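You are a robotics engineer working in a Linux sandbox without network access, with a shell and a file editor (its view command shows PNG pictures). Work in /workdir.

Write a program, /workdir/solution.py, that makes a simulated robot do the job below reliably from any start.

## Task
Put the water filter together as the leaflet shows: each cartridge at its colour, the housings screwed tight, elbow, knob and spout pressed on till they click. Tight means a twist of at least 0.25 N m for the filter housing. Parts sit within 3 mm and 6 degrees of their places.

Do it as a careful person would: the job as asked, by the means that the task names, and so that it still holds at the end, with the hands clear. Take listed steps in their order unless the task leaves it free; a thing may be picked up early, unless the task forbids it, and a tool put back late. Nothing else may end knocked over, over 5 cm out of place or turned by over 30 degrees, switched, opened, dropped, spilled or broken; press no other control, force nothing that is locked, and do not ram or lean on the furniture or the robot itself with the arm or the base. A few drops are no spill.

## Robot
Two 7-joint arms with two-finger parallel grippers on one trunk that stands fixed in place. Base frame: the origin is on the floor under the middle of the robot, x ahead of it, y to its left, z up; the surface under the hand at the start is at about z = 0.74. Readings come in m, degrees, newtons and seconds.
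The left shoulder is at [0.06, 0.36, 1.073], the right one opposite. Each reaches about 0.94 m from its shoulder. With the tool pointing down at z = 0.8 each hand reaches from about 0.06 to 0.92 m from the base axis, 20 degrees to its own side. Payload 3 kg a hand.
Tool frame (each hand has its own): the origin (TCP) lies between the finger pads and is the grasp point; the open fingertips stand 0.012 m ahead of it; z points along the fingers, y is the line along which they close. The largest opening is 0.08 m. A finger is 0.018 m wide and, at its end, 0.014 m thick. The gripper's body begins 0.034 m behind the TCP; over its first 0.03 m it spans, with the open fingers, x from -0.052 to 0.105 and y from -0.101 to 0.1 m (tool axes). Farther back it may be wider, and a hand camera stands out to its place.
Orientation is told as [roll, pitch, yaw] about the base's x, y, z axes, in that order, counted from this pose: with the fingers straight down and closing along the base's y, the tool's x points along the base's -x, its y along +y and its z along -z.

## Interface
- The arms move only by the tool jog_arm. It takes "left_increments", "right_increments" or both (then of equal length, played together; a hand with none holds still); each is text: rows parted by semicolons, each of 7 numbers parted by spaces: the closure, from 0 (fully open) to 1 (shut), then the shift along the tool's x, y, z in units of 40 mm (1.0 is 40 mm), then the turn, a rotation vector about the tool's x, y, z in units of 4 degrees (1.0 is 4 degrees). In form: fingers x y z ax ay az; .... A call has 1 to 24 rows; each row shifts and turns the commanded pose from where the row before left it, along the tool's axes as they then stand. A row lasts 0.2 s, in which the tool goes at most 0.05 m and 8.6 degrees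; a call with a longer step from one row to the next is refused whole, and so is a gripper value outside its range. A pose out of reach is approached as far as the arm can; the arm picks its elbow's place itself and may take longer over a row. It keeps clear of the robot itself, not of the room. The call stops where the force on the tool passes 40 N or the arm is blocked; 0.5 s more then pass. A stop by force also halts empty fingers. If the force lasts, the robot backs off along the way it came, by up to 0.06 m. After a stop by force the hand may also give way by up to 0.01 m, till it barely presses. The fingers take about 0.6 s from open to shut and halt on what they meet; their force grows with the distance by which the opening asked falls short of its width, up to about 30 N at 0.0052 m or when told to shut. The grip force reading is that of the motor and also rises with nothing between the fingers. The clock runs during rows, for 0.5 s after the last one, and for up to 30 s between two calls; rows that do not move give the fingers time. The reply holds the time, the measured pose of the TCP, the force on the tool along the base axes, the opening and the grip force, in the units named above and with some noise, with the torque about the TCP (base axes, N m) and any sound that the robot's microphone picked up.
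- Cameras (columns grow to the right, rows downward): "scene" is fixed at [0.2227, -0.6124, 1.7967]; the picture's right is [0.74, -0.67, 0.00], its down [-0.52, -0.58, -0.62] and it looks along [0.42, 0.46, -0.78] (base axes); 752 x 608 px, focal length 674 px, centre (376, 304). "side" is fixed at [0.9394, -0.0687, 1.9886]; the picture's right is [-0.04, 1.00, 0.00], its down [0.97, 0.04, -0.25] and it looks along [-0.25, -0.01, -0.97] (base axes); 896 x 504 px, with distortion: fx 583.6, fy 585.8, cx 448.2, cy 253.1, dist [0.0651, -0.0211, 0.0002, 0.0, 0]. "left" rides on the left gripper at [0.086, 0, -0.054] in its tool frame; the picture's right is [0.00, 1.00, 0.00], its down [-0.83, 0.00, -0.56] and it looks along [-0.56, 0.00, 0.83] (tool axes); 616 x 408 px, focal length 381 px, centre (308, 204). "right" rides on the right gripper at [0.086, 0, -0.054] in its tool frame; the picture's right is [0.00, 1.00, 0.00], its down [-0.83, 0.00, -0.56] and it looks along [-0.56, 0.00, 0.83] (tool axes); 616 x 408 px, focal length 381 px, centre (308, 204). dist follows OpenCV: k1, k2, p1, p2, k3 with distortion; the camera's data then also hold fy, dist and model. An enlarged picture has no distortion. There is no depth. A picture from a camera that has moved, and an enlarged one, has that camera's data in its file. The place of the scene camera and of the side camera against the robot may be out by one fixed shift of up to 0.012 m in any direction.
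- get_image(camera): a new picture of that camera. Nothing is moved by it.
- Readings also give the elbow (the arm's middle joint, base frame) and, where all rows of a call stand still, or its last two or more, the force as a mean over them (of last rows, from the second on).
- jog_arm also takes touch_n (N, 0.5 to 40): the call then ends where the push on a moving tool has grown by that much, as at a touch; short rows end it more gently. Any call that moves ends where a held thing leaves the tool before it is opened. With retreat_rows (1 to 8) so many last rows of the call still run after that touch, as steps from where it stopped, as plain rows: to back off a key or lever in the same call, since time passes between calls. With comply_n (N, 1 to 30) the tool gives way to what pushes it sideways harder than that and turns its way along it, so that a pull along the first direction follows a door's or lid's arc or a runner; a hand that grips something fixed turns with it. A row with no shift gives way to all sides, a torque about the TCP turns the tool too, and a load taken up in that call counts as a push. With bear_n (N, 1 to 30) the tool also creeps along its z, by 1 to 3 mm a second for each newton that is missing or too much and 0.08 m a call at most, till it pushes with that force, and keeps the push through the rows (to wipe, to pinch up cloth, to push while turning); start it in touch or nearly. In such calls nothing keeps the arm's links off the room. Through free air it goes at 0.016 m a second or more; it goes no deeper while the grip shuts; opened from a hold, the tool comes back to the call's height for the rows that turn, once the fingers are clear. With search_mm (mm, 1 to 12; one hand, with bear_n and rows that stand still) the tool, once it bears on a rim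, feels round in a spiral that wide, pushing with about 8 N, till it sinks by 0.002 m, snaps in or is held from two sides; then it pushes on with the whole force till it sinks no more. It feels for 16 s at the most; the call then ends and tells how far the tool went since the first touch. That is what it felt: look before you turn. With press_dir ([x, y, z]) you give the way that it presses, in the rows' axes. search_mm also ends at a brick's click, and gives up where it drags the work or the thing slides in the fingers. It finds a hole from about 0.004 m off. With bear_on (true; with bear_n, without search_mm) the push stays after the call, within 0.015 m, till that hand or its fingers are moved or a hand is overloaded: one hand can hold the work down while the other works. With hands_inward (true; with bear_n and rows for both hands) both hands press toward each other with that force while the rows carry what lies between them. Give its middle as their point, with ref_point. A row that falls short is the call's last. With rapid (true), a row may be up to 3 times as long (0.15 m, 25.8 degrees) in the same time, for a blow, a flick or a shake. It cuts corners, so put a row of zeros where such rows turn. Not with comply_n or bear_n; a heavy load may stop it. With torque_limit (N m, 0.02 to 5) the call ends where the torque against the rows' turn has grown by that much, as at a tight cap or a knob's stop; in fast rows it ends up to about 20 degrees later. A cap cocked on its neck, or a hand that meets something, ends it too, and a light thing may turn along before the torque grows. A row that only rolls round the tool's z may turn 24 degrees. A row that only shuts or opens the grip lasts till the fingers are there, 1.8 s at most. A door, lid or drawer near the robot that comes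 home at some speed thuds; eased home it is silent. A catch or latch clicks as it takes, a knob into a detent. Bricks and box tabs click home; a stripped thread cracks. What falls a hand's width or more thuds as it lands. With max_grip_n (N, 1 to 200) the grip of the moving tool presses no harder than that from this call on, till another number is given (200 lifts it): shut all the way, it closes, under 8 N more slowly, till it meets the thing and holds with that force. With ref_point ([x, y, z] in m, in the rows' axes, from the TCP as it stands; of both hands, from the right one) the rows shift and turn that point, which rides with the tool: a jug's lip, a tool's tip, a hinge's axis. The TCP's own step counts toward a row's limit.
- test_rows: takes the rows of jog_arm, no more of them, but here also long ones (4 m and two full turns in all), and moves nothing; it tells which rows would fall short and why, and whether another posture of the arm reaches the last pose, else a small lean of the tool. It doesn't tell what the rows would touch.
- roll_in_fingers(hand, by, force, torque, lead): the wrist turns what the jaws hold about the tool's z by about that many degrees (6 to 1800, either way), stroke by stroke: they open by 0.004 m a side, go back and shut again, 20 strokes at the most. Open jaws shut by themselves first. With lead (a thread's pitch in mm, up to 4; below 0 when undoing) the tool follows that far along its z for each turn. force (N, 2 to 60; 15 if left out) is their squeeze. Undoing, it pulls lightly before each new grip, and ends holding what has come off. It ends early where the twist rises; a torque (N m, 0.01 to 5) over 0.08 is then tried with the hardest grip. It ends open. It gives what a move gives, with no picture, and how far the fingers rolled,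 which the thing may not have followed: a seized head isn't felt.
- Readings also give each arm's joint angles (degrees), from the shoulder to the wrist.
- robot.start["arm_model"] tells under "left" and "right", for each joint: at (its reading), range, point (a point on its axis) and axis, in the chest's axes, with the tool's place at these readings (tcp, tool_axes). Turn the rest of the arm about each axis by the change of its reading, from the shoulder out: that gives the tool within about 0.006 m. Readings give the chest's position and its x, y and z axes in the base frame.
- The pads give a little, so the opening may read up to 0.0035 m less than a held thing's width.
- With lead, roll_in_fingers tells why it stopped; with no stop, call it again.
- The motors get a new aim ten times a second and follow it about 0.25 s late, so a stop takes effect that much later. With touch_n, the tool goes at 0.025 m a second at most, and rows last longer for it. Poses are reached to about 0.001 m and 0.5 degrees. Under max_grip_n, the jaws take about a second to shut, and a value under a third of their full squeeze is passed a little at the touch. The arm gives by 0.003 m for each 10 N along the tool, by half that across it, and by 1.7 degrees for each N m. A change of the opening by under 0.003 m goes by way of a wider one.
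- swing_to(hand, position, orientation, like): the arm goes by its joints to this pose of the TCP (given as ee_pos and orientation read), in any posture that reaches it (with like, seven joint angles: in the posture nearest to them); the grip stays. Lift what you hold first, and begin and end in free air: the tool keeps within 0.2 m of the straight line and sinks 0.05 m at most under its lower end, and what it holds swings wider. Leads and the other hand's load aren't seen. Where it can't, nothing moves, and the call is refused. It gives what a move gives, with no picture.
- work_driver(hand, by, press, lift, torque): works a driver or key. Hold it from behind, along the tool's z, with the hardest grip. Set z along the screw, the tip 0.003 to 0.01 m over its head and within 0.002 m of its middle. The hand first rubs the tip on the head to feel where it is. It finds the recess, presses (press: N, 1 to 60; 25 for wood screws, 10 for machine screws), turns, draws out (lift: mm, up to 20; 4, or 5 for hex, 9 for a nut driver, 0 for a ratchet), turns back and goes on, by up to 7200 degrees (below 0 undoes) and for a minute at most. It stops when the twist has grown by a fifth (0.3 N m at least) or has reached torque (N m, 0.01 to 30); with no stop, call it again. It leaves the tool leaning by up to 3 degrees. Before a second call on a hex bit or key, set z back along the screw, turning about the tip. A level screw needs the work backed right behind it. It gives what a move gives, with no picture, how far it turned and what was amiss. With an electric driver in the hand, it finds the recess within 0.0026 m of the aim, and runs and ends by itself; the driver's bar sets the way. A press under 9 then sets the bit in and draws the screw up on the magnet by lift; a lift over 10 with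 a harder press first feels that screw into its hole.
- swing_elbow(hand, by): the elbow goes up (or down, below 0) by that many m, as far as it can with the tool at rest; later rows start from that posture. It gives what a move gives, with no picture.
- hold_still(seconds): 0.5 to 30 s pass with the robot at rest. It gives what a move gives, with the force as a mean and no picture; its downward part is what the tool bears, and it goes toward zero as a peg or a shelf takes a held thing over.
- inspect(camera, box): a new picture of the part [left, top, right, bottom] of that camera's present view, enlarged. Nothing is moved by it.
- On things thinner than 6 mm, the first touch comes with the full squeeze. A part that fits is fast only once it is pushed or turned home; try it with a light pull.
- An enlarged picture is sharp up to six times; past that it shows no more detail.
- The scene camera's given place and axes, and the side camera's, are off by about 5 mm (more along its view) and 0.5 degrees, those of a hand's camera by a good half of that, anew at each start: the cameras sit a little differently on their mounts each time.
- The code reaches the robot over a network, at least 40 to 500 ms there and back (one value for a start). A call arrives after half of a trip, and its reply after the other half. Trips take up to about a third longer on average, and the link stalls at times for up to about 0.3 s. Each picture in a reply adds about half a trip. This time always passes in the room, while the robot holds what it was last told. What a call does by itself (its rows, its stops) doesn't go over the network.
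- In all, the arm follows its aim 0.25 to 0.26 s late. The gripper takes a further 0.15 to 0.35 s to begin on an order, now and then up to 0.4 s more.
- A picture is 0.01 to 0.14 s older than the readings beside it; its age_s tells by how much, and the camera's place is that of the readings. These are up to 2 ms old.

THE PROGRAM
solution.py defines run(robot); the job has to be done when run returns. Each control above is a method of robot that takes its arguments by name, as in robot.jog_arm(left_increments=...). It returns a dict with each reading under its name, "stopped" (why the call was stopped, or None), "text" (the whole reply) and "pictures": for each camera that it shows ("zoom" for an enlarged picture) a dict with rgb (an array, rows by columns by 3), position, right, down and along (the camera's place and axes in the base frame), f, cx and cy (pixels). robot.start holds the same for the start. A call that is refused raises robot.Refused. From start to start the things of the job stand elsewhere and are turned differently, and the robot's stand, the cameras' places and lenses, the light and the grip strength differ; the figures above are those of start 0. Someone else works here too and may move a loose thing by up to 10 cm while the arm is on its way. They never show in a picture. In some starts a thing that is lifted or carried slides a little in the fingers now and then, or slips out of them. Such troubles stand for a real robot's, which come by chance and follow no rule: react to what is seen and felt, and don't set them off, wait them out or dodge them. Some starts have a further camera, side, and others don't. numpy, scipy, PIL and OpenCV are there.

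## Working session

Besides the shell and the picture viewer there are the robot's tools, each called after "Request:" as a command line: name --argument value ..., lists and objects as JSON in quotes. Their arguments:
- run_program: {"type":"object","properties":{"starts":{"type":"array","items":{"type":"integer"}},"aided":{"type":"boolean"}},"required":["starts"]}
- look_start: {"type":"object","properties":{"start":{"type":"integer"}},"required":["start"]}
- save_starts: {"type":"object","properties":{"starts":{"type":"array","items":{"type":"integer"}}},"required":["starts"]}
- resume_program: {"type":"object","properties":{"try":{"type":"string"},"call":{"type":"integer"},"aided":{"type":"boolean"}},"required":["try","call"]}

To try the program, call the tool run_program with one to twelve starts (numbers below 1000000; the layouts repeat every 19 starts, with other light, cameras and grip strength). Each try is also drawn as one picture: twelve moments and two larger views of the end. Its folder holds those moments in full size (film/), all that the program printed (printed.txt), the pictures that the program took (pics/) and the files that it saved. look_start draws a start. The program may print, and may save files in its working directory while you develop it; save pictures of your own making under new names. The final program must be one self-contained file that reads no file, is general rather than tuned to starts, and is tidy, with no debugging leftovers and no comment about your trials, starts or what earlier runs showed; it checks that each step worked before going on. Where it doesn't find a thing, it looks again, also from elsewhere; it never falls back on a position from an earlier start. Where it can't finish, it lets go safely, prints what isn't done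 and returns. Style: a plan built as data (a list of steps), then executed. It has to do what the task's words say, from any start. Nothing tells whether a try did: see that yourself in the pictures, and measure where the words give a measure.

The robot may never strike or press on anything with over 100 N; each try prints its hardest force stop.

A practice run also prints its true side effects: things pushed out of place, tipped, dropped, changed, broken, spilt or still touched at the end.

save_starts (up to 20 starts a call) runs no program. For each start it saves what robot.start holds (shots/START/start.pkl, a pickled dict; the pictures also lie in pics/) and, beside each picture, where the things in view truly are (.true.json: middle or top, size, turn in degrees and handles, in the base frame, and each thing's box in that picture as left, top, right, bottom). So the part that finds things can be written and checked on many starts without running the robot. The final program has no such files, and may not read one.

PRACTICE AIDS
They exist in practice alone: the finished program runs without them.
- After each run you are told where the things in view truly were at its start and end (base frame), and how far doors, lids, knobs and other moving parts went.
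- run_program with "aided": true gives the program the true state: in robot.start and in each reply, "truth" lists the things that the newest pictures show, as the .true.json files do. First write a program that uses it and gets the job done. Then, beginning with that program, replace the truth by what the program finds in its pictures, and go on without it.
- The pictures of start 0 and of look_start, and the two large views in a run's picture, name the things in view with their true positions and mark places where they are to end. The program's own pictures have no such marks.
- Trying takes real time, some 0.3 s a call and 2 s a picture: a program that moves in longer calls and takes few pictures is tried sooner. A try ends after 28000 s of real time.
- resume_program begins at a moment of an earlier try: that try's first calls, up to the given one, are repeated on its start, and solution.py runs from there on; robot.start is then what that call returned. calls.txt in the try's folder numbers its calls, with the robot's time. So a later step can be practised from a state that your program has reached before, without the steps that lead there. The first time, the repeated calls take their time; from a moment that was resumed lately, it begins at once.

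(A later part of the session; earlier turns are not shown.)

```bash
cd /workdir; cat src/50_plan.py src/60_scene.py src/70_planner.py
```

```text
# ---------------------------------------------------------------------------------------- the plan

@dataclass(frozen=True)
class Step:
    """One part onto its seat.

    Heights (mm over the table) are those of the part's underside: where it meets the seat's rim, under which
    it counts as on the seat, down to which the hand brings it, and where it ends.
    """
    name: str
    shape: Shape
    spot: tuple
    rim: float
    seated: float
    let_go: float
    home: float
    finish: str
    facing: float = None


BASE, LEAFLET = base_shape(), leaflet_shape()
CARTRIDGE_BOARD = board_shape(*[(x, -55, 21, 25) for x in (-95, 0, 95)])
HOUSING_BOARD = board_shape((-112, 54, 21, 11), (107, 76, 30, 6))
RING, HOUSING, STRAINER = ring_shape(), housing_shape(), strainer_shape()
ELBOW, KNOB, SPOUT = elbow_shape(), knob_shape(), spout_shape()
CARTRIDGES = {colour: cartridge_shape(colour) for colour in NECKS}

PLAN = [
    *[Step(f"sealing ring over the {colour} neck", RING, spot, rim=53, seated=37, let_go=41, home=34, finish="lay")
      for colour, spot in NECKS.items()],
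    *[Step(f"{colour} cartridge at its colour", CARTRIDGES[colour], spot, rim=53, seated=38, let_go=34, home=34,
           finish="lay") for colour, spot in NECKS.items()],
    *[Step(f"housing screwed tight over the {colour} cartridge", HOUSING, spot, rim=53, seated=51, let_go=48, home=39,
           finish="screw") for colour, spot in NECKS.items()],
    Step("strainer in the inlet", STRAINER, PORT, rim=49, seated=44, let_go=38, home=34, finish="lay"),
    Step("elbow clicked onto the inlet", ELBOW, PORT, rim=49, seated=44, let_go=34, home=34, finish="click", facing=90),
    Step("knob clicked onto its stem", KNOB, STEM, rim=54, seated=48, let_go=37.5, home=37.5, finish="click"),
    Step("spout clicked onto its post", SPOUT, POST, rim=56, seated=48, let_go=34, home=34, finish="click", facing=-90),
]


# --------------------------------------------------------------------------------------- the scene

CONVINCING = 0.29


@dataclass(eq=False)
class Thing:
    shape: Shape
    pose: np.ndarray = None
    step: Step = None
    last_seen: np.ndarray = None
    fast: bool = False

    @property
    def middle(self):
        return placed(self.pose, self.shape.middle)


class Scene:
    """What is known of the table.  A thing's pose is None while it is missing; a part at home has its step."""

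    def __init__(self):
        self.base, self.leaflet = Thing(BASE), Thing(LEAFLET)
        self.boards = {1: Thing(CARTRIDGE_BOARD), -1: Thing(HOUSING_BOARD)}
        order = [HOUSING, *CARTRIDGES.values(), RING, KNOB, ELBOW, STRAINER, SPOUT]
        self.parts = [Thing(shape) for shape in sorted((step.shape for step in PLAN), key=order.index)]
        self.room = Solids(boxes=[block((0, 2000), (-2000, 2000), (0, TABLE / MM))])
        self.beyond = Solids()

    def solids(self, *without):
        things = [self.base, self.leaflet, *self.boards.values(), *self.parts]
        return sum((thing.shape.solids.at(thing.pose) for thing in things
                    if thing.pose is not None and thing not in without), self.room)

    def loose(self, shape=None):
        return [part for part in self.parts if not part.step and part.pose is not None and shape in (None, part.shape)]

    def seat(self, step, height, facing=0):
        return self.base.pose @ frame(np.array([*step.spot, height]) * MM) @ turn(Z, facing)

    def misfit(self, part, step):
        """How far the part's middle is from the axis of the step's seat (mm), its lean, and its underside's height."""
        offset = inverse(self.seat(step, 0)) @ part.pose
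        return norm(placed(offset, part.shape.middle * Z)[:2]) / MM, tilt(offset), offset[2, 3] / MM

    def on_seat(self, part, step):
        """Whether the part is on the step's seat and faces the right way."""
        shift, lean, height = self.misfit(part, step)
        askew = 0 if step.facing is None else wrapped(heading(inverse(self.base.pose) @ part.pose) - step.facing)
        return part.shape is step.shape and shift < 4.5 and lean < 6 and height < step.seated and abs(askew) < 4.5

    def seated(self, step):
        """The part that is on the step's seat, if any."""
        for part in self.loose(step.shape):
            if self.on_seat(part, step) and (part.fast or step.finish != "click"):
                part.step = step
        return next((part for part in self.parts if part.step is step), None)

    def ways_to_sit(self, step, part=None):
        """Poses in which a part may come to rest on the step's seat: home, high or hooked."""
        if part:
            facings = [heading(inverse(self.base.pose) @ part.pose)]
        else:
            facings = [0] if step.facing is None else all_round(30)
        level = [self.seat(step, height, facing) for height in {step.home, step.let_go} for facing in facings]
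        hooked = [self.seat(step, step.rim - drop, facing) @ turn(Y, lean)
                  for drop, lean in ((0, 3), (6, 22), (13, 12)) for facing in all_round(45)]
        return level + hooked * (step.shape is RING)

    def lose(self, part):
        part.last_seen, part.pose, part.step = part.middle, None, None

    def shift_base(self, pose):
        for part in self.parts:
            if part.step:
                part.pose = pose @ inverse(self.base.pose) @ part.pose
        self.base.pose = pose

    def settled(self, pose):
        """The pose, set exactly upright on the surface under it if it nearly is."""
        floors = self.base.pose[2, 3] + np.array([0, BOARD, PEDESTAL, DECK]) * MM
        floor = floors[np.abs(floors - pose[2, 3]).argmin()]
        if tilt(pose) > 6 or abs(floor - pose[2, 3]) > 3 * MM:
            return pose
        return frame([*pose[:2, 3], floor]) @ turn(Z, heading(pose))

    def steadied(self, part, pose, views):
        """The pose, refitted as standing on the surface under it if it nearly does."""
        upright = self.settled(pose)
        if upright is pose:
            return pose
        return fit(part.shape, upright, views, NEAR[1:] + FINE, ((2, 2, 0.1), (0.1, 0.1, 5)), self.solids(part))

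    def find_base(self, views):
        found = ranked(BASE, Chart(views).candidates(BASE, Solids(), 4), views, Solids(), ((10, 10, 5), (0.5, 0.5, 5)))
        if not found or found[0][0] < CONVINCING:
            return False
        if self.base.pose is None:
            self.base.pose = found[0][1]
        self.shift_base(found[0][1])
        return True

    def find_furniture(self, views):
        """The leaflet behind the base, the walls by it, and the board on either side."""
        guesses = self.base.pose @ frame(grid([0.17, 0.18], np.arange(-0.06, 0.061, 0.012), [0]))
        self.leaflet.pose = ranked(LEAFLET, guesses, views, self.solids(self.leaflet), ((10, 10, 1), (0.3, 0.3, 2)))[0][1]
        self.room += Solids(boxes=[block((195, 400), (-900, 900), (0, 900), self.leaflet.pose),
                                   block((-700, 400), (640, 900), (0, 900), self.base.pose)])
        self.beyond = Solids(boxes=[block((-900, 900), (-1400, -630), (-50, 300), self.base.pose)])
        chart = Chart(views)
        for side, board in self.boards.items():
            other_side = Solids(boxes=[block((-900, 900), (0, -2000 * side), (-50, 300), self.base.pose)])
            guesses = chart.candidates(board.shape, other_side + self.beyond, 3)
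            found = ranked(board.shape, guesses, views, self.solids(board), ((8, 8, 1), (0.2, 0.2, 4)))
            board.pose = found[0][1] if found and found[0][0] > CONVINCING else None

    def best_twin(self, part, pose, views):
        twins = [pose @ twin for twin in part.shape.twins if tilt(pose @ twin) < 135]
        return ranked(part.shape, twins, views, self.solids(part), (3, 10), NEAR)[:1]

    def find_parts(self, views):
        """Searches the views for every missing part."""
        chart = Chart(views)
        for shape in dict.fromkeys(part.shape for part in self.parts if part.pose is None):
            missing = [part for part in self.parts if part.shape is shape and part.pose is None]
            guesses = chart.candidates(shape, self.solids() + self.beyond, len(missing) + 3)
            for score, pose in ranked(shape, guesses, views, self.solids()):
                if missing and score > CONVINCING - 0.05 and self.plausible(shape, pose):
                    for score, pose in self.best_twin(missing[0], pose, views):
                        if score > CONVINCING:
                            missing.pop(0).pose = self.settled(pose)

    def find_on_seats(self, views):
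        """Searches the seats for every missing part."""
        for step in PLAN:
            missing = [part for part in self.parts if part.shape is step.shape and part.pose is None]
            if missing:
                score, pose = likeliest(step.shape, self.ways_to_sit(step), views, self.solids(), (2.5, 3))
                if score > 1.3 * CONVINCING and self.plausible(step.shape, pose):
                    missing[0].pose = self.settled(pose)

    def plausible(self, shape, pose):
        """Whether the shape rests on something there, and in nothing."""
        distances = self.solids().distance(placed(pose, shape.skin[:, :3]))
        alone = all(norm(placed(pose, shape.middle) - part.middle) > 0.015 for part in self.loose())
        return alone and distances.min() < 6 * MM and np.mean(distances < -3.5 * MM) < 0.08

    def review(self, views):
        """Forgets the place of every loose part that the views should show there and do not; tells if there was one."""
        loose = self.loose()
        for part in loose:
            screens = self.solids(part)
            showing = [view for view in views if view.shows(placed(part.pose, part.shape.skin[:, :3]), screens).mean() > 0.7
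                       and norm(origin(view.camera) - part.middle) < 0.65]
            if showing:
                score, pose = ranked(part.shape, [part.pose], showing, screens, (2, 3), NEAR)[0]
                if score < 0.55 * CONVINCING:
                    self.lose(part)
        return loose != self.loose()

    def take_stock(self, views):
        self.review(views)
        if views:
            self.find_parts(views)
            self.find_on_seats(views)


# ---------------------------------------------------------------------------------------- planning

SPARE_OPENING = 0.012
STAND_OFF = 0.045
REGRASP_COST = 3.5


def backed(tool, distance):
    return tool @ frame([0, 0, -distance])


def crowding(gap, least, ample):
    """A cost that starts where a gap is less than ample and is infinite where it is less than least."""
    return np.where(gap < least, np.inf, np.clip((ample - gap) / (ample - least), 0, 1) ** 2)


@cache
def grasp_table(shape):
    """All grasps of a shape by pinch and lean (rows) and azimuth (columns), their widths and own costs."""
    grasps, costs = [], []
    for pinch in shape.pinches:
        tools = pinch.grasps()
        fingers, spread = finger_balls(pinch.width * MM), finger_balls(pinch.width * MM + SPARE_OPENING)
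        cost = pinch.cost + 0.6 * (LEANS[:, None] / 60) ** 2 + np.where(np.isin(AZIMUTHS, pinch.azimuths), 0, np.inf)
        cost = cost + np.where(gaps(shape.solids, tools, fingers) < -1.5 * MM, np.inf, 0)
        for distance in 0, 0.015, 0.03, STAND_OFF:
            cost += 0.25 * crowding(gaps(shape.solids, backed(tools, distance), spread), 2 * MM, 5 * MM)
            cost += 0.25 * crowding(gaps(shape.solids, backed(tools, distance), PALM), 3 * MM, 8 * MM)
        foot = origin(inverse(tools @ CAMERA_MOUNT))
        cost += 0.8 * (np.abs(foot[..., 1]) > 0.5 * foot[..., 2])
        grasps.append(tools)
        costs.append(cost)
    widths = np.repeat([pinch.width * MM for pinch in shape.pinches], len(LEANS))
    return np.concatenate(grasps), widths, np.concatenate(costs)


@dataclass(eq=False)
class Site:
    """A place where a part may be put: what it costs to reach it there, and from there on, for each turn of it."""
    pose: np.ndarray
    onward: np.ndarray
    step: Step = None
    final: bool = False
    access: np.ndarray = None

    def options(self):
        return np.array([np.roll(self.access, -index, -1) for index in range(len(AZIMUTHS))])


@dataclass
class Leg:
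    """One pick and place."""
    cost: float
    arm: Arm
    start: np.ndarray
    grasp: np.ndarray
    width: float
    site: Site
    facing: float


class Planner:
    """Chooses hands, grasps and stopping places, so that hand and forearm keep clear of the scene."""

    def __init__(self, scene, arms):
        self.scene, self.arms = scene, arms
        self.failed = []

    def room_cost(self, tools, widths, obstacles):
        """How cramped the hand is at the poses, on its way in and on its way up."""
        costs = np.zeros(len(tools))
        for way, opened in ((np.eye(4), False), (frame([0, 0, -0.02]), False), (frame([0, 0, -STAND_OFF]), True)):
            for rise in (0, 0.03, 0.07) if way[2, 3] != -0.02 else (0,):
                for width in np.unique(widths):
                    left = np.flatnonzero(np.isfinite(costs) & (widths == width))
                    poses = moved(tools[left] @ way, rise * Z)
                    fingers = finger_balls(FULL_OPENING if opened else width + SPARE_OPENING)
                    costs[left] = np.maximum(costs[left], crowding(gaps(obstacles, poses, fingers), 0.5 * MM, 7 * MM)
                                             + 2 * crowding(gaps(obstacles, poses, PALM), 4 * MM, 20 * MM))
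        return costs

    def arm_cost(self, arm, tools, obstacles):
        joints, reached = arm.linkage.solve(tools)
        cost = 0.5 * arm.linkage.strain(joints) + crowding(arm.linkage.forearm_gap(joints, obstacles), 0, 0.04)
        cost += 1.5 * np.clip(-arm.side * tools[:, 1, 3] - 0.05, 0, None)
        for other, tool in self.failed:
            if other is arm:
                alike = (np.degrees(norm(turn_vector(tools @ inverse(tool)))) < 18) & (norm(origin(tools - tool)) < 0.02)
                cost += 1.5 * alike
        return np.where(reached, cost, np.inf), joints

    def access(self, shape, pose, obstacles, wanted=True):
        """For each arm and grasp, the cost of having the hand on a part at the pose."""
        grasps, widths, own = grasp_table(shape)
        costs = np.full((len(self.arms),) + own.shape, np.inf)
        rows, columns = np.nonzero(np.isfinite(own).any(1, keepdims=True) & np.ones(own.shape, bool) & wanted)
        tools = pose @ grasps[rows, columns]
        room = np.where(tools[:, 2, 2] < 0.1, 0, np.inf)
        room[room == 0] = self.room_cost(tools[room == 0], widths[rows][room == 0], obstacles)
        for cost, arm in zip(costs, self.arms):
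            fits = np.isfinite(room) & (norm(placed(tools, [0, 0, -0.3]) - arm.linkage.shoulder) < 0.9)
            if fits.any():
                cost[rows[fits], columns[fits]] = room[fits] + self.arm_cost(arm, tools[fits], obstacles)[0]
        return costs

    def turns_that_fit(self, part, pose):
        """Zero for the turns in which the part at the pose is clear of the other parts, else infinite."""
        others = sum((other.shape.solids.at(other.pose) for other in self.scene.parts
                      if other is not part and other.pose is not None), Solids())
        outer = part.shape.skin[norm(part.shape.skin[:, :2]) > 0.03]
        if not len(outer):
            return np.zeros(len(AZIMUTHS))
        return np.where(gaps(others, pose @ turn(Z, AZIMUTHS), outer) > 6 * MM, 0, np.inf)

    def free_spots(self, part, around):
        """Two spots on the bare table, roomy and near the given point."""
        spots = grid(np.arange(0.40, self.scene.base.pose[0, 3] - 0.11, 0.02), np.arange(-0.5, 0.51, 0.02), [0.0])
        spots[:, 2] = self.scene.base.pose[2, 3]
        things = self.scene.solids(part)
        things = Solids(things.rods, things.boxes[1:])
        room = things.distance(spots[:, None] + np.array([0.005, 0.04, 0.09])[:, None] * Z, 0.14).min(1)
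        rating = np.where(room > 0.05, room - 0.25 * norm(spots[:, :2] - around), -np.inf)
        for _ in range(2):
            if np.isfinite(rating.max()):
                best = spots[rating.argmax()]
                rating[norm(spots - best) < 0.12] = -np.inf
                yield best

    def table_sites(self, part, around):
        """Sites on free spots: upright if the part can stand, and lying as it lies but facing other ways."""
        for number, spot in enumerate(self.free_spots(part, around)):
            if part.shape is not SPOUT:
                yield Site(frame(spot), np.zeros(len(AZIMUTHS)))
            if tilt(part.pose) > 45 and number == 0:
                axis = part.pose[:3, 2]
                level = spin(np.radians(90 - tilt(part.pose)) * unit(np.cross(Z, axis))) @ frame(axes=part.pose[:3, :3])
                for bearing in 135, 180, 225:
                    pose = turn(Z, bearing - np.degrees(np.arctan2(axis[1], axis[0]))) @ level
                    shift = spot - placed(pose, part.shape.middle)
                    shift[2] = spot[2] - placed(pose, part.shape.skin[:, :3])[:, 2].min()
                    yield Site(moved(pose, shift), np.where(AZIMUTHS == 0, 1.0, np.inf))

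    def goal_site(self, step):
        facing = np.zeros(len(AZIMUTHS)) if step.facing is None else np.where(AZIMUTHS == step.facing % 360, 0, np.inf)
        return Site(self.scene.seat(step, step.let_go), facing, step, final=True)

    def first_leg(self, part, goals, stops=(), without=()):
        """The first leg of the cheapest way to bring the part to one of the goals, by way of stops if need be."""
        shape, obstacles = part.shape, self.scene.solids(part, *without)
        grasps, widths, own = grasp_table(shape)
        starts = [part.pose]
        if shape in CARTRIDGES.values() and tilt(part.pose) > 30:
            starts.append(part.pose @ shape.upside_down)
        picks = np.array([self.access(shape, start, obstacles, np.isfinite(own)) for start in starts]) + own
        if not np.isfinite(picks).any():
            return None
        sites, leg, stops = list(goals), None, iter(stops)
        for regrasps in range(4):
            for site in sites:
                if site.access is None:
                    site.access = self.access(shape, site.pose, obstacles)
            ahead = np.array([site.options() for site in sites])
            if regrasps == 0:
                values = np.array([site.onward for site in sites])
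            else:
                entry = np.array([site.onward for site in sites])
                stopping = entry + REGRASP_COST + (ahead + own + held).min((2, 3, 4))
                values = np.where(np.array([site.final for site in sites])[:, None], entry, stopping)
            totals = (ahead + values[..., None, None, None]).reshape((-1,) + ahead.shape[2:])
            held = totals.min(0)
            start, arm, row, column = np.unravel_index((picks + held).argmin(), picks.shape)
            cost = (picks + held).min()
            if np.isfinite(cost):
                site, facing = divmod(totals[:, arm, row, column].argmin(), len(AZIMUTHS))
                leg = Leg(cost, self.arms[arm], starts[start], grasps[row, column], widths[row], sites[site], AZIMUTHS[facing])
                if cost < picks.min() + (regrasps + 1) * REGRASP_COST + 1:
                    break
            sites += list(stops)
        return leg

    def handiest(self, arm, poses):
        """Of these poses for the arm's load, the one to which the hand can best bring it as it now holds it."""
        tools, obstacles = moved(poses, 3 * MM * Z) @ inverse(arm.hold), self.scene.solids(arm.load)
        costs = self.room_cost(tools, np.full(len(tools), arm.opening), obstacles) + self.arm_cost(arm, tools, obstacles)[0]
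        if not np.isfinite(costs).any():
            raise Trouble(f"the {arm.load.shape.name} sits awkwardly in the fingers")
        return poses[(costs + apart(tools, arm.tool)[1] / 60).argmin()]

    def toward_seat(self, part, step, without=()):
        def stops():
            yield from self.table_sites(part, [0.52, 0])
            if step.facing is not None:
                pose = self.scene.seat(step, step.rim - 8)
                yield Site(pose, 0.5 + self.turns_that_fit(part, pose), step)

        return self.first_leg(part, [self.goal_site(step)], stops(), without)

    def out_of_the_way(self, part):
        sites = list(self.table_sites(part, [0.44, 0.6 * part.pose[1, 3]]))
        for site in sites:
            site.final, site.onward = True, site.onward * REGRASP_COST
        return self.first_leg(part, sites) if sites else None

    def next_move(self, step):
        """The part to move next for the step, and its leg: the step's own part, or one that is in the way."""
        scene = self.scene
        seat = origin(scene.seat(step, step.home))
        own_parts = sorted(scene.loose(step.shape), key=lambda part: norm(part.middle - seat))
        for part in self.must_go_first(step):
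            leg = self.out_of_the_way(part)
            if leg:
                return part, leg
        legs = []
        for part in own_parts:
            legs += [(part, leg) for leg in [self.toward_seat(part, step)] if leg]
            if legs and legs[-1][1].cost < 2:
                break
        if legs:
            return min(legs, key=lambda pair: pair[1].cost)
        for part in own_parts:
            near = [other for other in scene.loose() if other is not part and
                    min(norm(other.middle - part.middle), norm(other.middle - seat)) < 0.17]
            for other in sorted(near, key=lambda other: norm(other.middle - part.middle)):
                if self.toward_seat(part, step, without=[other]):
                    leg = self.out_of_the_way(other)
                    if leg:
                        return other, leg
        raise Trouble("no grasp reaches it")

    def longest_stroke(self, part):
        """The arm, and its grasps on a seated housing's cap in clockwise order, for the longest turn in one go."""
        grasps, widths, own = grasp_table(part.shape)
        pose, obstacles, strokes = frame(origin(part.pose), self.scene.base.pose[:3, :3]), self.scene.solids(part), []
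        for row in np.flatnonzero(np.abs(LEANS) <= 30):
            tools = pose @ grasps[row, ::-1]
            room = self.room_cost(tools, np.full(len(tools), widths[row]), obstacles)
            for arm in self.arms:
                cost, joints = self.arm_cost(arm, tools, obstacles)
                usable = room + cost < 2.5
                linked = usable & np.roll(usable, -1) & (np.abs(np.roll(joints, -1, 0) - joints).max(1) < np.radians(25))
                for first in np.flatnonzero(linked & ~np.roll(linked, 1)):
                    run = (first + np.arange(np.roll(linked, -first).argmin() + 1)) % len(tools)
                    strokes.append((len(run) * (1 - abs(LEANS[row]) / 60) - (room + cost)[run].mean(), arm, grasps[row, ::-1][run]))
        if not strokes:
            raise Trouble("no hand can turn it")
        return max(strokes, key=lambda stroke: stroke[0])[1:]

    def must_go_first(self, step):
        """Loose parts that lie on the step's seat, or that could hardly be picked up once the step is done."""
        seated = step.shape.solids.at(self.scene.seat(step, step.home))
        column = Solids([rod((*step.spot, step.home), (*step.spot, 200), 32)]).at(self.scene.base.pose)
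        for part in self.scene.loose():
            if part.shape is step.shape:
                continue
            gap = gaps(column, part.pose, part.shape.skin)
            if gap < 0.004:
                yield part
            elif gap < 0.1 and step.shape is not RING:
                own = grasp_table(part.shape)[2]
                now, later = ((self.access(part.shape, part.pose, obstacles, np.isfinite(own)) + own).min()
                              for obstacles in (self.scene.solids(part), self.scene.solids(part) + seated))
                if later > now + 2:
                    yield part
```

```bash
cd /workdir; cat src/80_worker.py src/85_fitter.py; cat dev/harness.py
```

```text
# ------------------------------------------------------------------------------ moving and looking

CRUISING = 0.14
CLEARANCE = 0.02
GENTLE = 0.012

# Where the left hand's camera stands and what it looks at, from the base; the right hand mirrors them.
OVERVIEWS = [((-0.30, 0.10, 0.45), (-0.02, 0.10)), ((-0.20, 0.25, 0.45), (0.05, 0.0))]
CLOSE_UPS = [((-0.22, 0.0, 0.18), (0, 0)), ((-0.11, 0.16, 0.25), (0, 0)), ((-0.08, 0.03, 0.30), (0, 0))]
ROUNDABOUT = [((-0.15, 0.10, 0.34), (0, 0)), ((-0.15, -0.10, 0.34), (0, 0)), ((-0.03, 0.03, 0.38), (0, 0))]
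SURVEYS = [[((-0.10, 0.12, 0.45), (0.02, 0.40)), ((-0.10, 0.33, 0.44), (0.10, 0.36)),
            ((-0.07, 0.44, 0.42), (0.06, 0.15)), ((-0.42, 0.32, 0.44), (-0.18, 0.33))],
           [((-0.05, 0.05, 0.36), (0.08, 0.05)), ((-0.02, 0.22, 0.36), (0.14, 0.25)), ((-0.02, 0.45, 0.36), (0.14, 0.45)),
            ((-0.25, 0.48, 0.36), (-0.10, 0.48)), ((-0.25, 0.25, 0.36), (-0.10, 0.25)), ((-0.33, 0.08, 0.36), (-0.22, 0.05))]]


class Worker:
    """The robot's two arms and what they know: carries hands about and takes pictures."""

    def __init__(self, robot):
        self.robot, readings = robot, dict(robot.start)
        self.arms = [Arm(robot, name, readings) for name in ("left", "right")]
        self.scene = Scene()
        self.planner = Planner(self.scene, self.arms)

    def check(self, arm, stopped, what):
        """Raises Trouble if the load is gone or the move was stopped."""
        if arm.load:
            arm.load.pose = arm.tool @ arm.hold
            if arm.opening < 0.004:
                raise Trouble(f"the {arm.load.shape.name} slipped out")
        if stopped:
            raise Trouble(f"{what}: {stopped}")

    def hover(self, arm, goal):
        """Brings the hand over the goal, on a course that is clear of everything known."""
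        for other in self.arms:
            if other is not arm and apart(other.tool, other.home)[0] > 0.1 and goal is not arm.home:
                self.park(other)
        joints, reached = arm.linkage.solve(goal[None])
        if not reached[0]:
            raise Trouble("out of reach")
        cloud, obstacles, courses = arm.cloud(), self.scene.solids(arm.load), []
        hanging = min((rotated(pose, cloud[:, :3])[:, 2] - cloud[:, 3]).min() for pose in (arm.tool, goal))
        for height in TABLE + CRUISING - hanging + np.arange(0, 0.2, 0.03):
            course = arm.course(goal, joints[0], height)
            postures, reached = arm.linkage.solve(course, np.linspace(arm.joints, joints[0], len(course)))
            course[~reached] = arm.linkage.forward(postures[~reached])[0]
            clear = gaps(obstacles, course, cloud)
            courses.append((min(clear.min(), CLEARANCE), -height, course, postures))
            if clear.min() >= min(CLEARANCE, 0.8 * clear[0], 0.8 * clear[-1]):
                break
        _, _, course, postures = max(courses, key=lambda option: option[:2])
        stopped = arm.go(course[0]) if apart(arm.tool, course[0])[0] > 0.005 else None
        stopped = stopped or arm.go(course[1:], rest=1)
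        if stopped == "fell short":
            arm.swing(course[-1], postures[-1])
            stopped = None
        self.check(arm, stopped, "crossing")
        sunk = arm.linkage.forward(postures[-1])[1][3, 2] - arm.read("elbow")[2]
        if sunk > 0.025:
            arm.readings.update(self.robot.swing_elbow(hand=arm.name, by=float(sunk)))

    def sink(self, arm, goal):
        self.check(arm, arm.go(goal, GENTLE, rest=2), "coming down")

    def park(self, arm):
        self.hover(arm, arm.home)
        self.check(arm, arm.go(arm.home), "parking")

    def look(self, arm, points=None):
        """A view from the hand, enlarged round the points if any are given."""
        if points is None:
            return View(self.robot.get_image(camera=arm.name)["pictures"][arm.name], arm)
        lens = self.robot.start["pictures"][arm.name]
        size = np.array(lens["rgb"].shape[1::-1])
        local = placed(inverse(arm.tool @ arm.mount @ arm.lens), points)
        pixels = np.clip(local[:, :2] / np.maximum(local[:, 2:], 0.01) * lens["f"] + [lens["cx"], lens["cy"]], 0, size)
        half = size / 2 * np.clip(((np.ptp(pixels, axis=0) + 40) / size).max(), 1 / 4, 1)
        middle = np.clip((pixels.min(0) + pixels.max(0)) / 2, half, size - half)
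        box = np.round([*(middle - half), *(middle + half)]).tolist()
        return View(self.robot.inspect(camera=arm.name, box=box)["pictures"]["zoom"], arm)

    def view_from(self, arm, eye, target):
        """A view of the target from the eye, or from as near to it as the hand can safely get."""
        shifts = np.linspace(0, 0.2, 21)[:, None] * unit((arm.linkage.shoulder - eye) * [1, 1, 0])
        eyes = eye + np.vstack([shifts, shifts + 0.05 * Z, shifts + 0.1 * Z])
        along = unit(target - eyes)
        right = unit(np.cross(Z, along))
        tools = frame(eyes, np.stack([right, np.cross(along, right), along], -1)) @ inverse(arm.mount)
        obstacles = self.scene.solids(arm.load)
        usable = (self.planner.arm_cost(arm, tools, obstacles)[0] < 1.5) & (gaps(obstacles, tools, arm.cloud()) > 0.035)
        if not usable.any():
            return []
        self.hover(arm, tools[usable.argmax()])
        if apart(arm.tool, tools[usable.argmax()])[0] > 0.006:
            self.sink(arm, tools[usable.argmax()])
        return [self.look(arm)]

    def views_from(self, arm, centre, stations):
        mirror = np.array([1, arm.side, 1])
        return [view for eye, target in stations
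                for view in self.view_from(arm, centre + mirror * eye, centre + mirror * [*target, 0.02])]

    def find_base(self, arms):
        """Looks over the table in front of the robot till the base is seen."""
        ahead, views = np.array([0.72, 0, TABLE]), []
        for station in OVERVIEWS:
            for arm in arms:
                views += self.views_from(arm, ahead, [station])
                if views and self.scene.find_base(views):
                    return views
        raise Trouble("the base is not to be seen")

    def get_ready(self):
        """Finds the base, fits both cameras' mounts to it, and finds all else."""
        scene = self.scene
        for arm in self.arms:
            arm.grip(FULL_OPENING)
            self.park(arm)
        self.arms[0].wait(1)
        for arm in self.arms:
            arm.mount = inverse(arm.tool) @ self.look(arm).mount
        self.find_base(self.arms)
        close, wide = [], []
        for arm in self.arms:
            views = self.views_from(arm, origin(scene.base.pose), OVERVIEWS[:1] + CLOSE_UPS)
            close += views
            wide += [views[0], views[-1], *self.views_from(arm, origin(scene.base.pose), SURVEYS[0])]
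        scene.base.pose = fit(BASE, scene.base.pose, close, (8, 6, 5, 4) + NEAR + FINE[-2:], (10, (0.3, 0.3, 5)), Solids(),
                              calibrate=self.arms)
        scene.find_furniture(wide)
        scene.find_parts(wide)

    def look_for_lost(self):
        """Looks round every place where a part has just gone missing."""
        scene = self.scene
        for part in scene.parts:
            if part.pose is None and part.last_seen is not None:
                spot, part.last_seen = np.append(part.last_seen[:2], TABLE), None
                arm = max(self.arms, key=lambda arm: arm.side * spot[1])
                views = self.views_from(arm, spot, ROUNDABOUT)
                if norm(spot - origin(scene.base.pose)) < 0.2:
                    self.see_base(views, 3)
                scene.take_stock(views)

    def search(self, shape):
        """Looks all over the table till a loose part of the shape is seen."""
        scene, known = self.scene, len(self.scene.loose(shape))
        for stations in SURVEYS:
            scene.take_stock([view for arm in self.arms for view in
                              self.views_from(arm, origin(scene.base.pose), OVERVIEWS[:1] + CLOSE_UPS[-1:] + stations)])
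            if len(scene.loose(shape)) > known:
                return
        raise Trouble(f"no {shape.name} is to be seen")

    def see_base(self, views, slack):
        """Refits the base, which may have slid by about the slack (mm).  Tells whether it is there."""
        scene = self.scene
        screens = scene.solids(scene.base)
        pose = fit(BASE, scene.base.pose, views, WIDE[1:] + FINE if slack > 2 else NEAR[1:] + FINE,
                   ((slack, slack, 0.15), (0.05, 0.05, 0.5 * slack)), screens)
        if support(BASE, pose, views, screens, whole=False) < 0.3:
            return False
        scene.shift_base(pose)
        return True


# -------------------------------------------------------------------------------------- the skills

SIGHTING = 24
TIGHT = 0.42
PITCH = 3 * MM
CAP_OPENING = 0.068


def centred(hold, grasp):
    """The part's pose in the tool's frame once the closing pads have squared it up between them."""
    error = hold @ grasp
    return frame(origin(error) * [1, 0, 1]) @ spin(turn_vector(error) * Y) @ inverse(grasp)


class Fitter(Worker):
    """Picks parts up, puts them on their seats and finishes them there."""

    def watch(self, arm, part, views=(), guesses=()):
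        """Takes a close view of a part that rests, and refits it.  Raises Trouble if it is not there."""
        scene, guesses = self.scene, [part.pose, *guesses]
        views = [*views, self.look(arm, placed(np.array(guesses), part.shape.skin[:, :3]).reshape(-1, 3))]
        score, pose = likeliest(part.shape, guesses, views, scene.solids(part), (2.5, 3))
        if score < 0.7 * CONVINCING:
            scene.lose(part)
            raise Trouble(f"the {part.shape.name} is not where it was")
        part.pose = scene.steadied(part, pose, views)

    def see_load(self, arm, view):
        """Refits the load's pose in the fingers, in which it may have slid down or swivelled."""
        shape, screens, options = arm.load.shape, self.scene.solids(arm.load), []
        slight = [(0, 0, NEAR[2:], 1.15)] + [(*change, NEAR[1:], 1) for change in grid([-5, -2.5, 0, 2.5], [-5, 0, 5])]
        gross = [(*change, WIDE[1:], 0.7) for change in grid([-7, 0, 7, 15], [-22, -10, 0, 10, 22])]
        for slide, swivel, reaches, trust in slight + gross:
            slack = ((5, 0.4, 5), (1, 10, 2)) if trust < 1 else ((0.7, 0.3, 1.2), (0.6, 2, 1.5))
            guess = moved(view.tool, -slide * MM * Z) @ turn(Y, swivel) @ arm.hold
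            pose = fit(shape, guess, [view], reaches + FINE, slack, screens, view.tool)
            if trust > 1 or gaps(shape.solids.at(pose), view.tool, pad_points(arm.opening)) < 1.5 * MM:
                options.append((trust * evidence(shape, pose, [view], screens), pose))
        arm.hold = inverse(view.tool) @ max(options, key=lambda option: option[0])[1]
        self.check(arm, None, "looking")

    def reach_for(self, arm, tool, opening):
        """From the stand-off, brings the fingers round a part."""
        way = tool[:3, 2]
        arm.closure = 1 - min(opening / FULL_OPENING, 1)
        arm.go(backed(tool, STAND_OFF - 0.005), rest=2)
        touched = arm.go(backed(tool, 0.011), touch_n=8) or arm.steer(tool, way, touch_n=8)
        if dot(origin(tool) - origin(arm.tool), way) > 0.003:
            self.planner.failed.append((arm, tool))
            raise Trouble(f"reaching: {touched}")

    def approach(self, part, leg):
        """Brings the hand to its stand-off and sees the part from two sides on the way."""
        arm, part.pose = leg.arm, leg.start
        stand_off = backed(part.pose @ leg.grasp, STAND_OFF)
        aside = stand_off[:3, 1] * np.sign(dot(stand_off[:3, 1], arm.linkage.shoulder - origin(stand_off)))
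        lookout = moved(stand_off, 0.06 * aside * [1, 1, 0])
        arm.closure = 0
        self.hover(arm, lookout if arm.linkage.solve(lookout[None])[1][0] else stand_off)
        views = [self.look(arm)]
        if self.scene.review(views):
            raise Trouble("things have been moved")
        self.hover(arm, stand_off)
        self.sink(arm, stand_off)
        self.watch(arm, part, views)
        shift, swivel = apart(part.pose @ leg.grasp, leg.start @ leg.grasp)
        if shift > 0.008 or swivel > 12:
            raise Trouble(f"the {part.shape.name} lies otherwise than planned")

    def pick(self, part, leg):
        arm, tool = leg.arm, part.pose @ leg.grasp
        self.reach_for(arm, tool, leg.width + SPARE_OPENING)
        arm.grip(0, max_grip_n=200)
        if abs(arm.opening - leg.width) > 0.004:
            self.planner.failed.append((arm, tool))
            raise Trouble(f"the fingers closed to {arm.opening:.3f} m on the {part.shape.name}")
        arm.load, arm.hold, arm.heard = part, centred(inverse(arm.tool) @ part.pose, leg.grasp), ""
        part.step, part.fast = None, False
        self.check(arm, arm.shift(0.03 * Z, touch_n=15), "lifting")

    def sight(self, arm, step):
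        """Takes one close view of the load's foot and the seat, and refits both."""
        skin = arm.load.shape.skin[:, :3]
        mouth = placed(self.scene.seat(step, step.rim), grid(*[[-0.024, 0.024]] * 2, [0]))
        view = self.look(arm, np.vstack([mouth, placed(arm.tool @ arm.hold, skin[skin[:, 2] < 0.05])]))
        self.see_load(arm, view)
        self.see_base([view], 1.5)

    def present(self, arm, step, facing, fixed):
        """Brings the load upright over the seat, near enough to take aim.  Returns the way that it faces."""
        scene, facings = self.scene, np.zeros(1) if fixed else all_round(10)
        self.hover(arm, scene.seat(step, step.rim + SIGHTING, facing) @ inverse(arm.hold))
        view = self.look(arm)
        self.see_load(arm, view)
        if not self.see_base([view], 5):
            self.find_base([arm])
        seat = self.planner.handiest(arm, scene.seat(step, step.let_go, facing + facings))
        facing = heading(inverse(scene.base.pose) @ seat)
        goal = scene.seat(step, step.rim + SIGHTING, facing) @ inverse(arm.hold)
        self.hover(arm, goal)
        self.sink(arm, goal)
        return facing

    def put_on_seat(self, arm, step, facing, bottom):
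        """Aims, feels whether the load goes past the rim, and lowers it; if it does not, aims anew."""
        scene, part = self.scene, arm.load
        for attempt in range(4):
            if attempt % 2 == 0:
                facing = self.present(arm, step, facing, step.facing is not None)
            self.sight(arm, step)
            goal = scene.seat(step, step.rim + 2, facing) @ inverse(arm.hold)
            touched = arm.steer(goal, Z, origin(arm.hold), touch_n=4) or arm.shift(-6.5 * MM * Z, rest=1, touch_n=3)
            self.check(arm, None, "lowering")
            if touched and attempt > 0 and part.shape is not RING and scene.misfit(part, step)[2] > step.rim - 2.5:
                arm.play([arm.tool] * 2, bear_n=8, search_mm=3, press_dir=rotated(inverse(arm.tool), -Z).tolist())
            self.sight(arm, step)
            shift, lean, height = scene.misfit(part, step)
            if height < step.rim - 2.5 and lean < 4:
                arm.shift((bottom - height) * MM * Z, touch_n=4)
                return self.check(arm, None, "lowering")
            self.check(arm, arm.shift((step.rim + SIGHTING - height) * MM * Z, rest=2, touch_n=10), "drawing back")
        raise Trouble(f"the {part.shape.name} does not go onto its seat")

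    def put_on_table(self, arm, pose):
        self.hover(arm, moved(pose, 0.02 * Z) @ inverse(arm.hold))
        self.see_load(arm, self.look(arm))
        goal = moved(pose, 0.012 * Z) @ inverse(arm.hold)
        self.hover(arm, goal)
        self.sink(arm, goal)
        arm.shift(-0.02 * Z, touch_n=3)
        self.check(arm, None, "setting down")

    def let_go(self, arm):
        """Opens the fingers and draws them back till the camera has the part in view."""
        arm.load = None
        arm.grip(min(arm.opening + SPARE_OPENING, FULL_OPENING))
        stopped = arm.go(backed(arm.tool, STAND_OFF), GENTLE)
        arm.closure = 0
        self.check(arm, stopped or arm.play([arm.tool], rest=2), "letting go")

    def carry(self, part, leg):
        """One leg: pick the part up, put it down, and see where it has come to rest."""
        arm, step, final = leg.arm, leg.site.step, leg.site.final
        self.approach(part, leg)
        if step and self.scene.seated(step):
            return
        self.pick(part, leg)
        if step:
            self.put_on_seat(arm, step, leg.facing, step.let_go - 1.5 if final else step.home + 5)
        else:
            self.put_on_table(arm, leg.site.pose @ turn(Z, leg.facing))
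        if step and final and step.finish == "click":
            self.click(arm)
        self.let_go(arm)
        if step:
            self.see_base([self.look(arm)], 1.5)
        if not part.fast:
            self.watch(arm, part, guesses=self.scene.ways_to_sit(step, part) if step else [])

    def click(self, arm):
        """Presses the load down, harder each time, till it is heard to snap."""
        for force in 6, 12, 20:
            if "snap" not in arm.heard:
                arm.shift(-0.012 * Z, touch_n=force)
                self.check(arm, None, "pressing")
        arm.load.fast = arm.heard.rfind("snap") > arm.heard.rfind("pop")

    def twist(self, arm, centre, degrees, pace, **options):
        """Turns the hand clockwise round the upright axis through the centre, following the thread if it grips."""
        angles = np.linspace(0, degrees, int(np.ceil(abs(degrees) / pace)) + 1)[1:]
        drops = np.maximum(angles, 0)[:, None] / 360 * PITCH * Z
        return arm.play(moved(about(centre, turn(Z, -angles)) @ arm.tool, -drops), **options)

    def tighten(self, arm, centre):
        """Turns on with a firm grip, a little at a time.  Tells whether the twist came up to TIGHT."""
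        arm.grip(0, max_grip_n=20)
        for nudge in range(10):
            self.twist(arm, centre, 1.8, 2)
            torques = []
            for _ in range(3):
                arm.wait()
                torques.append(arm.read("moment")[2])
            if np.median(torques) > TIGHT and min(torques) > 0.7 * TIGHT:
                return True
            if nudge > 2 and np.median(torques) < 0.08:
                break
        return False

    def screw(self, part, step):
        """Screws a housing down in strokes, with a light grip that slips when it seats, and tightens it."""
        scene = self.scene
        arm, grasps = self.planner.longest_stroke(part)
        height, sweep = scene.misfit(part, step)[2], min(10 * (len(grasps) - 3), 300)
        self.hover(arm, backed(scene.seat(step, height) @ grasps[0], STAND_OFF))
        if not self.see_base([self.look(arm)], 3):
            self.find_base([arm])
        self.sink(arm, backed(scene.seat(step, height) @ grasps[0], STAND_OFF))
        self.reach_for(arm, scene.seat(step, height) @ grasps[0], CAP_OPENING)
        for _ in range(int(1500 / sweep) + 2):
            centre, start = origin(scene.seat(step, height)), arm.tool
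            arm.grip(0, max_grip_n=8)
            stopped = self.twist(arm, centre, sweep, 20, rapid=True, torque_limit=0.12)
            part.fast = (stopped or height < step.home + 0.1) and self.tighten(arm, centre)
            turned = (heading(start @ inverse(arm.tool)) + 10) % 360 - 10
            height = max(height - turned / 360 * PITCH / MM, step.home)
            if part.fast:
                break
            arm.grip(CAP_OPENING)
            self.twist(arm, centre, -max(turned, 1), 24, rapid=True)
            arm.steer(scene.seat(step, height) @ grasps[0], Z)
        part.pose = scene.seat(step, height)
        self.let_go(arm)
        self.watch(arm, part, guesses=scene.ways_to_sit(step, part))
        return part.fast and scene.misfit(part, step)[2] < step.home + 2.5

    def lay(self, part, step):
        return True

    def do(self, step):
        scene = self.scene
        for _ in range(8):
            try:
                self.look_for_lost()
                part = scene.seated(step)
                if not part:
                    if not scene.loose(step.shape):
                        self.search(step.shape)
                    else:
                        self.carry(*self.planner.next_move(step))
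                elif step.finish != "screw" or self.screw(part, step):
                    return True
            except (Trouble, self.robot.Refused) as trouble:
                print(f"{step.name}: {trouble}")
                self.recover()
        return False

    def recover(self):
        for arm in self.arms:
            if arm.load and arm.opening < 0.004:
                self.scene.lose(arm.load)
            if arm.closure:
                self.let_go(arm)


def run(robot):
    fitter = Fitter(robot)
    fitter.get_ready()
    for number, step in enumerate(PLAN):
        if not fitter.do(step):
            print("Not done:", "; ".join(step.name for step in PLAN[number:]))
            break
    for arm in fitter.arms:
        fitter.park(arm)

# ================= DEV HARNESS =================
import time as _t, pickle as _pk, traceback as _tb, os as _os, builtins as _bi
_f=open('log.txt','a')
def print(*a):
    _bi.print(*a,file=_f,flush=True)
    if a and not str(a[0]).startswith((' ','#')): _bi.print(*a)
np.set_printoptions(precision=1,suppress=True,linewidth=200)
NAMES={'housing':'filter housing','blue cartridge':'mineral cartridge','black cartridge':'carbon cartridge','white cartridge':'sediment cartridge','ring':'sealing ring','knob':'tap knob','elbow':'inlet elbow','strainer':'thimble strainer','spout':'swivel spout','base':'water filter base'}
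class Proxy:
    def __init__(s,r): s.r=r; s.start=r.start; s.Refused=r.Refused; s.n=0; s.truth=r.start.get('truth'); s.tape=[]; s.t0=_t.time(); s.npic=0
    def __getattr__(s,name):
        f=getattr(s.r,name)
        def call(**k):
            s.n+=1
            try: r=f(**k)
            except s.r.Refused as e:
                print('  ',s.n,name,'REFUSED',e,k); s.n-=1; raise
            if r.get('truth') is not None: s.truth=r['truth']
            s.tape.append((name,k,r))
            h=k.get('hand') or k.get('camera') or ('left' if 'left_increments' in k else 'right' if 'right_increments' in k else s.h); s.h=h
            if name in('get_image','inspect'): s.npic+=1; print('  ',s.n,name,h,k.get('box',''),'pic',s.npic); return r
            rows=k.get(h+'_increments'); o={a:b for a,b in k.items() if 'increments' not in a and a!='hand'}
            extra=[l for l in r['text'].split('\n') if not l.startswith(('left_','right_','chest','time','stops so','left joints','right joints','truth'))]
            print('  ',s.n,f"t{r['time']:.0f}",name[:5],h[0],(rows.count(';')+1,rows[:4]) if rows else '',o or '',np.array(r[h+'_ee_pos'])*1e3,r[h+'_orientation'],'F',r.get(h+'_mean force',r[h+'_wrist_force']),'M',r[h+'_moment'],'w',r[h+'_grip_width'],[e.replace('the force on the tool changed by as much as was asked','TOUCH')[:110] for e in extra] or '')
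            return r
        return call
def _err(P,th):
    if not P.truth or th.pose is None: return ''
    T=[t for t in P.truth if t['name']==NAMES[th.shape.name]]
    if not T: return 'notruth'
    t=min(T,key=lambda t:norm(th.middle-t['centre'])); return f"err {(th.middle-t['centre'])*1e3} tilt {tilt(th.pose):.1f}/{t.get('tilt')} hd {heading(th.pose):.0f}/{t.get('yaw')}"
def _wrap(cls,name,after=None,before=None):
    f=getattr(cls,name)
    def g(self,*a,**k):
        if before: before(self,*a,**k)
        r=f(self,*a,**k)
        if after: after(self,r,*a,**k)
        return r
    setattr(cls,name,g)
def _sup(self,th,views,**k): return f"sup {support(th.shape,th.pose,views,self.scene.solids(th),**k):.2f}"
_wrap(Fitter,'watch',lambda s,r,arm,part,*a,**k:print('# watch',part.shape.name,origin(part.pose)*1e3,_err(s.robot,part)))
def _b(s,arm,view): s._h=arm.hold
def _a(s,r,arm,view):
    p=view.tool@arm.hold; q=view.tool@s._h
    print('# load',arm.load.shape.name,'dtool',(origin(arm.hold)-origin(s._h))*1e3,np.degrees(turn_vector(arm.hold@inverse(s._h))),f'sup {support(arm.load.shape,p,[view],s.scene.solids(arm.load),whole=False):.2f}',_err(s.robot,arm.load))
_wrap(Fitter,'see_load',_a,_b)
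def _b(s,*a): s._p=s.scene.base.pose
_wrap(Fitter,'see_base',lambda s,r,views,*a:print('# base',r,(origin(s.scene.base.pose)-origin(s._p))*1e3,f'{heading(s.scene.base.pose):.2f}',_sup(s,s.scene.base,views,whole=False),_err(s.robot,s.scene.base)),_b)
def _leg(s,part,leg):
    G,W,O=grasp_table(part.shape); r,c=np.argwhere(np.abs(G-leg.grasp).max((2,3))<1e-9)[0]
    pk=leg.start@leg.grasp; pt=leg.site.pose@turn(Z,leg.facing)@leg.grasp
    print(f"# LEG {part.shape.name} {part.middle*1e3} tilt {tilt(part.pose):.0f} -> {'home' if leg.site.final and leg.site.step else 'seat' if leg.site.step else origin(leg.site.pose)*1e3} {leg.arm.name} p{r//len(LEANS)} a{LEANS[r%len(LEANS)]} t{180-tilt(pk):.0f} r{lean_and_roll(pk)[1]:.0f}/{lean_and_roll(pt)[1]:.0f} c{leg.cost:.1f}")
_wrap(Fitter,'carry',lambda s,r,part,leg:print('# carried',part.shape.name,leg.site.step and (np.array(s.scene.misfit(part,leg.site.step)),s.scene.on_seat(part,leg.site.step))),_leg)
_wrap(Fitter,'get_ready',lambda s,r:[print('# found',p.shape.name,None if p.pose is None else p.middle*1e3) for p in s.scene.parts]+[print('# lens',origin(a.lens)*1e3,np.degrees(turn_vector(a.lens)),origin(a.mount)*1e3) for a in s.arms])
def _state(s):
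    sc=s.scene; ix=lambda st:None if st is None else PLAN.index(st)
    return dict(base=sc.base.pose,leaflet=sc.leaflet.pose,boards={k:b.pose for k,b in sc.boards.items()},parts=[(p.pose,ix(p.step),p.last_seen) for p in sc.parts],room=(sc.room.rods,sc.room.boxes),beyond=(sc.beyond.rods,sc.beyond.boxes),
                arms=[dict(closure=a.closure,mount=a.mount,lens=a.lens) for a in s.arms],readings={k:v for k,v in s.arms[0].readings.items() if k!='pictures'},n=s.robot.n)
def _ck(s,step):
    i=PLAN.index(step); print(f'# STEP {i} {step.name} at call {s.robot.n} real {_t.time()-s.robot.t0:.0f}s cpu {_t.process_time():.0f}s')
    if 'start0' not in dir(s): s.start0=1; _pk.dump({k:v for k,v in s.robot.start.items()},open('start.pkl','wb'))
    _pk.dump(_state(s),open(f'state{i}.pkl','wb'))
_wrap(Fitter,'do',None,_ck)
EVENTS=[]
def _events(name):
    f=getattr(Fitter,name)
    def g(s,*a,**k):
        ix=lambda p:None if p is None else s.scene.parts.index(p)
        e=dict(kind=name,before=_state(s),hold=[(ix(x.load),x.hold) for x in s.arms],part=next((ix(x) for x in a if isinstance(x,Thing)),None)); EVENTS.append(e)
        try: return f(s,*a,**k)
        finally: e.update(after=_state(s),hold2=[(ix(x.load),x.hold) for x in s.arms],truth=s.robot.truth)
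    setattr(Fitter,name,g)
for _n in('watch','see_load','see_base'): _events(_n)
_run=run
def run(robot):
    P=Proxy(robot)
    if RESUME:
        D=_pk.load(open(f'/workdir/runs/{RESUME[0]}/state{RESUME[1]}.pkl','rb')); S=_pk.load(open(f'/workdir/runs/{RESUME[0]}/start.pkl','rb'))
        P.start=dict(S,**D['readings']); P.n=D['n']
        def ready(s):
            sc=s.scene; sc.base.pose=D['base']; sc.leaflet.pose=D['leaflet']; sc.room=Solids(*D['room']); sc.beyond=Solids(*D['beyond'])
            for k,b in sc.boards.items(): b.pose=D['boards'][k]
            for p,(q,i,l) in zip(sc.parts,D['parts']): p.pose,p.step,p.last_seen=q,None if i is None else PLAN[i],l
            for a,d in zip(s.arms,D['arms']): a.__dict__.update(d); a.linkage=Linkage(S['arm_model'][a.name],np.array(S['chest position']))
        Fitter.get_ready=ready
    do=Fitter.do
    Fitter.do=lambda s,step: True if (RESUME and PLAN.index(step)<RESUME[1]) or (STEPS and PLAN.index(step) not in STEPS) else do(s,step)
    try: _run(P)
    except Exception: print('CRASH',_tb.format_exc())
    print(f'# END real {_t.time()-P.t0:.0f}s cpu {_t.process_time():.0f}s pics {P.npic}')
    _pk.dump((P.start,P.tape),open('tape.pkl','wb')); _pk.dump((P.n-len(P.tape),EVENTS),open('events.pkl','wb'))
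```

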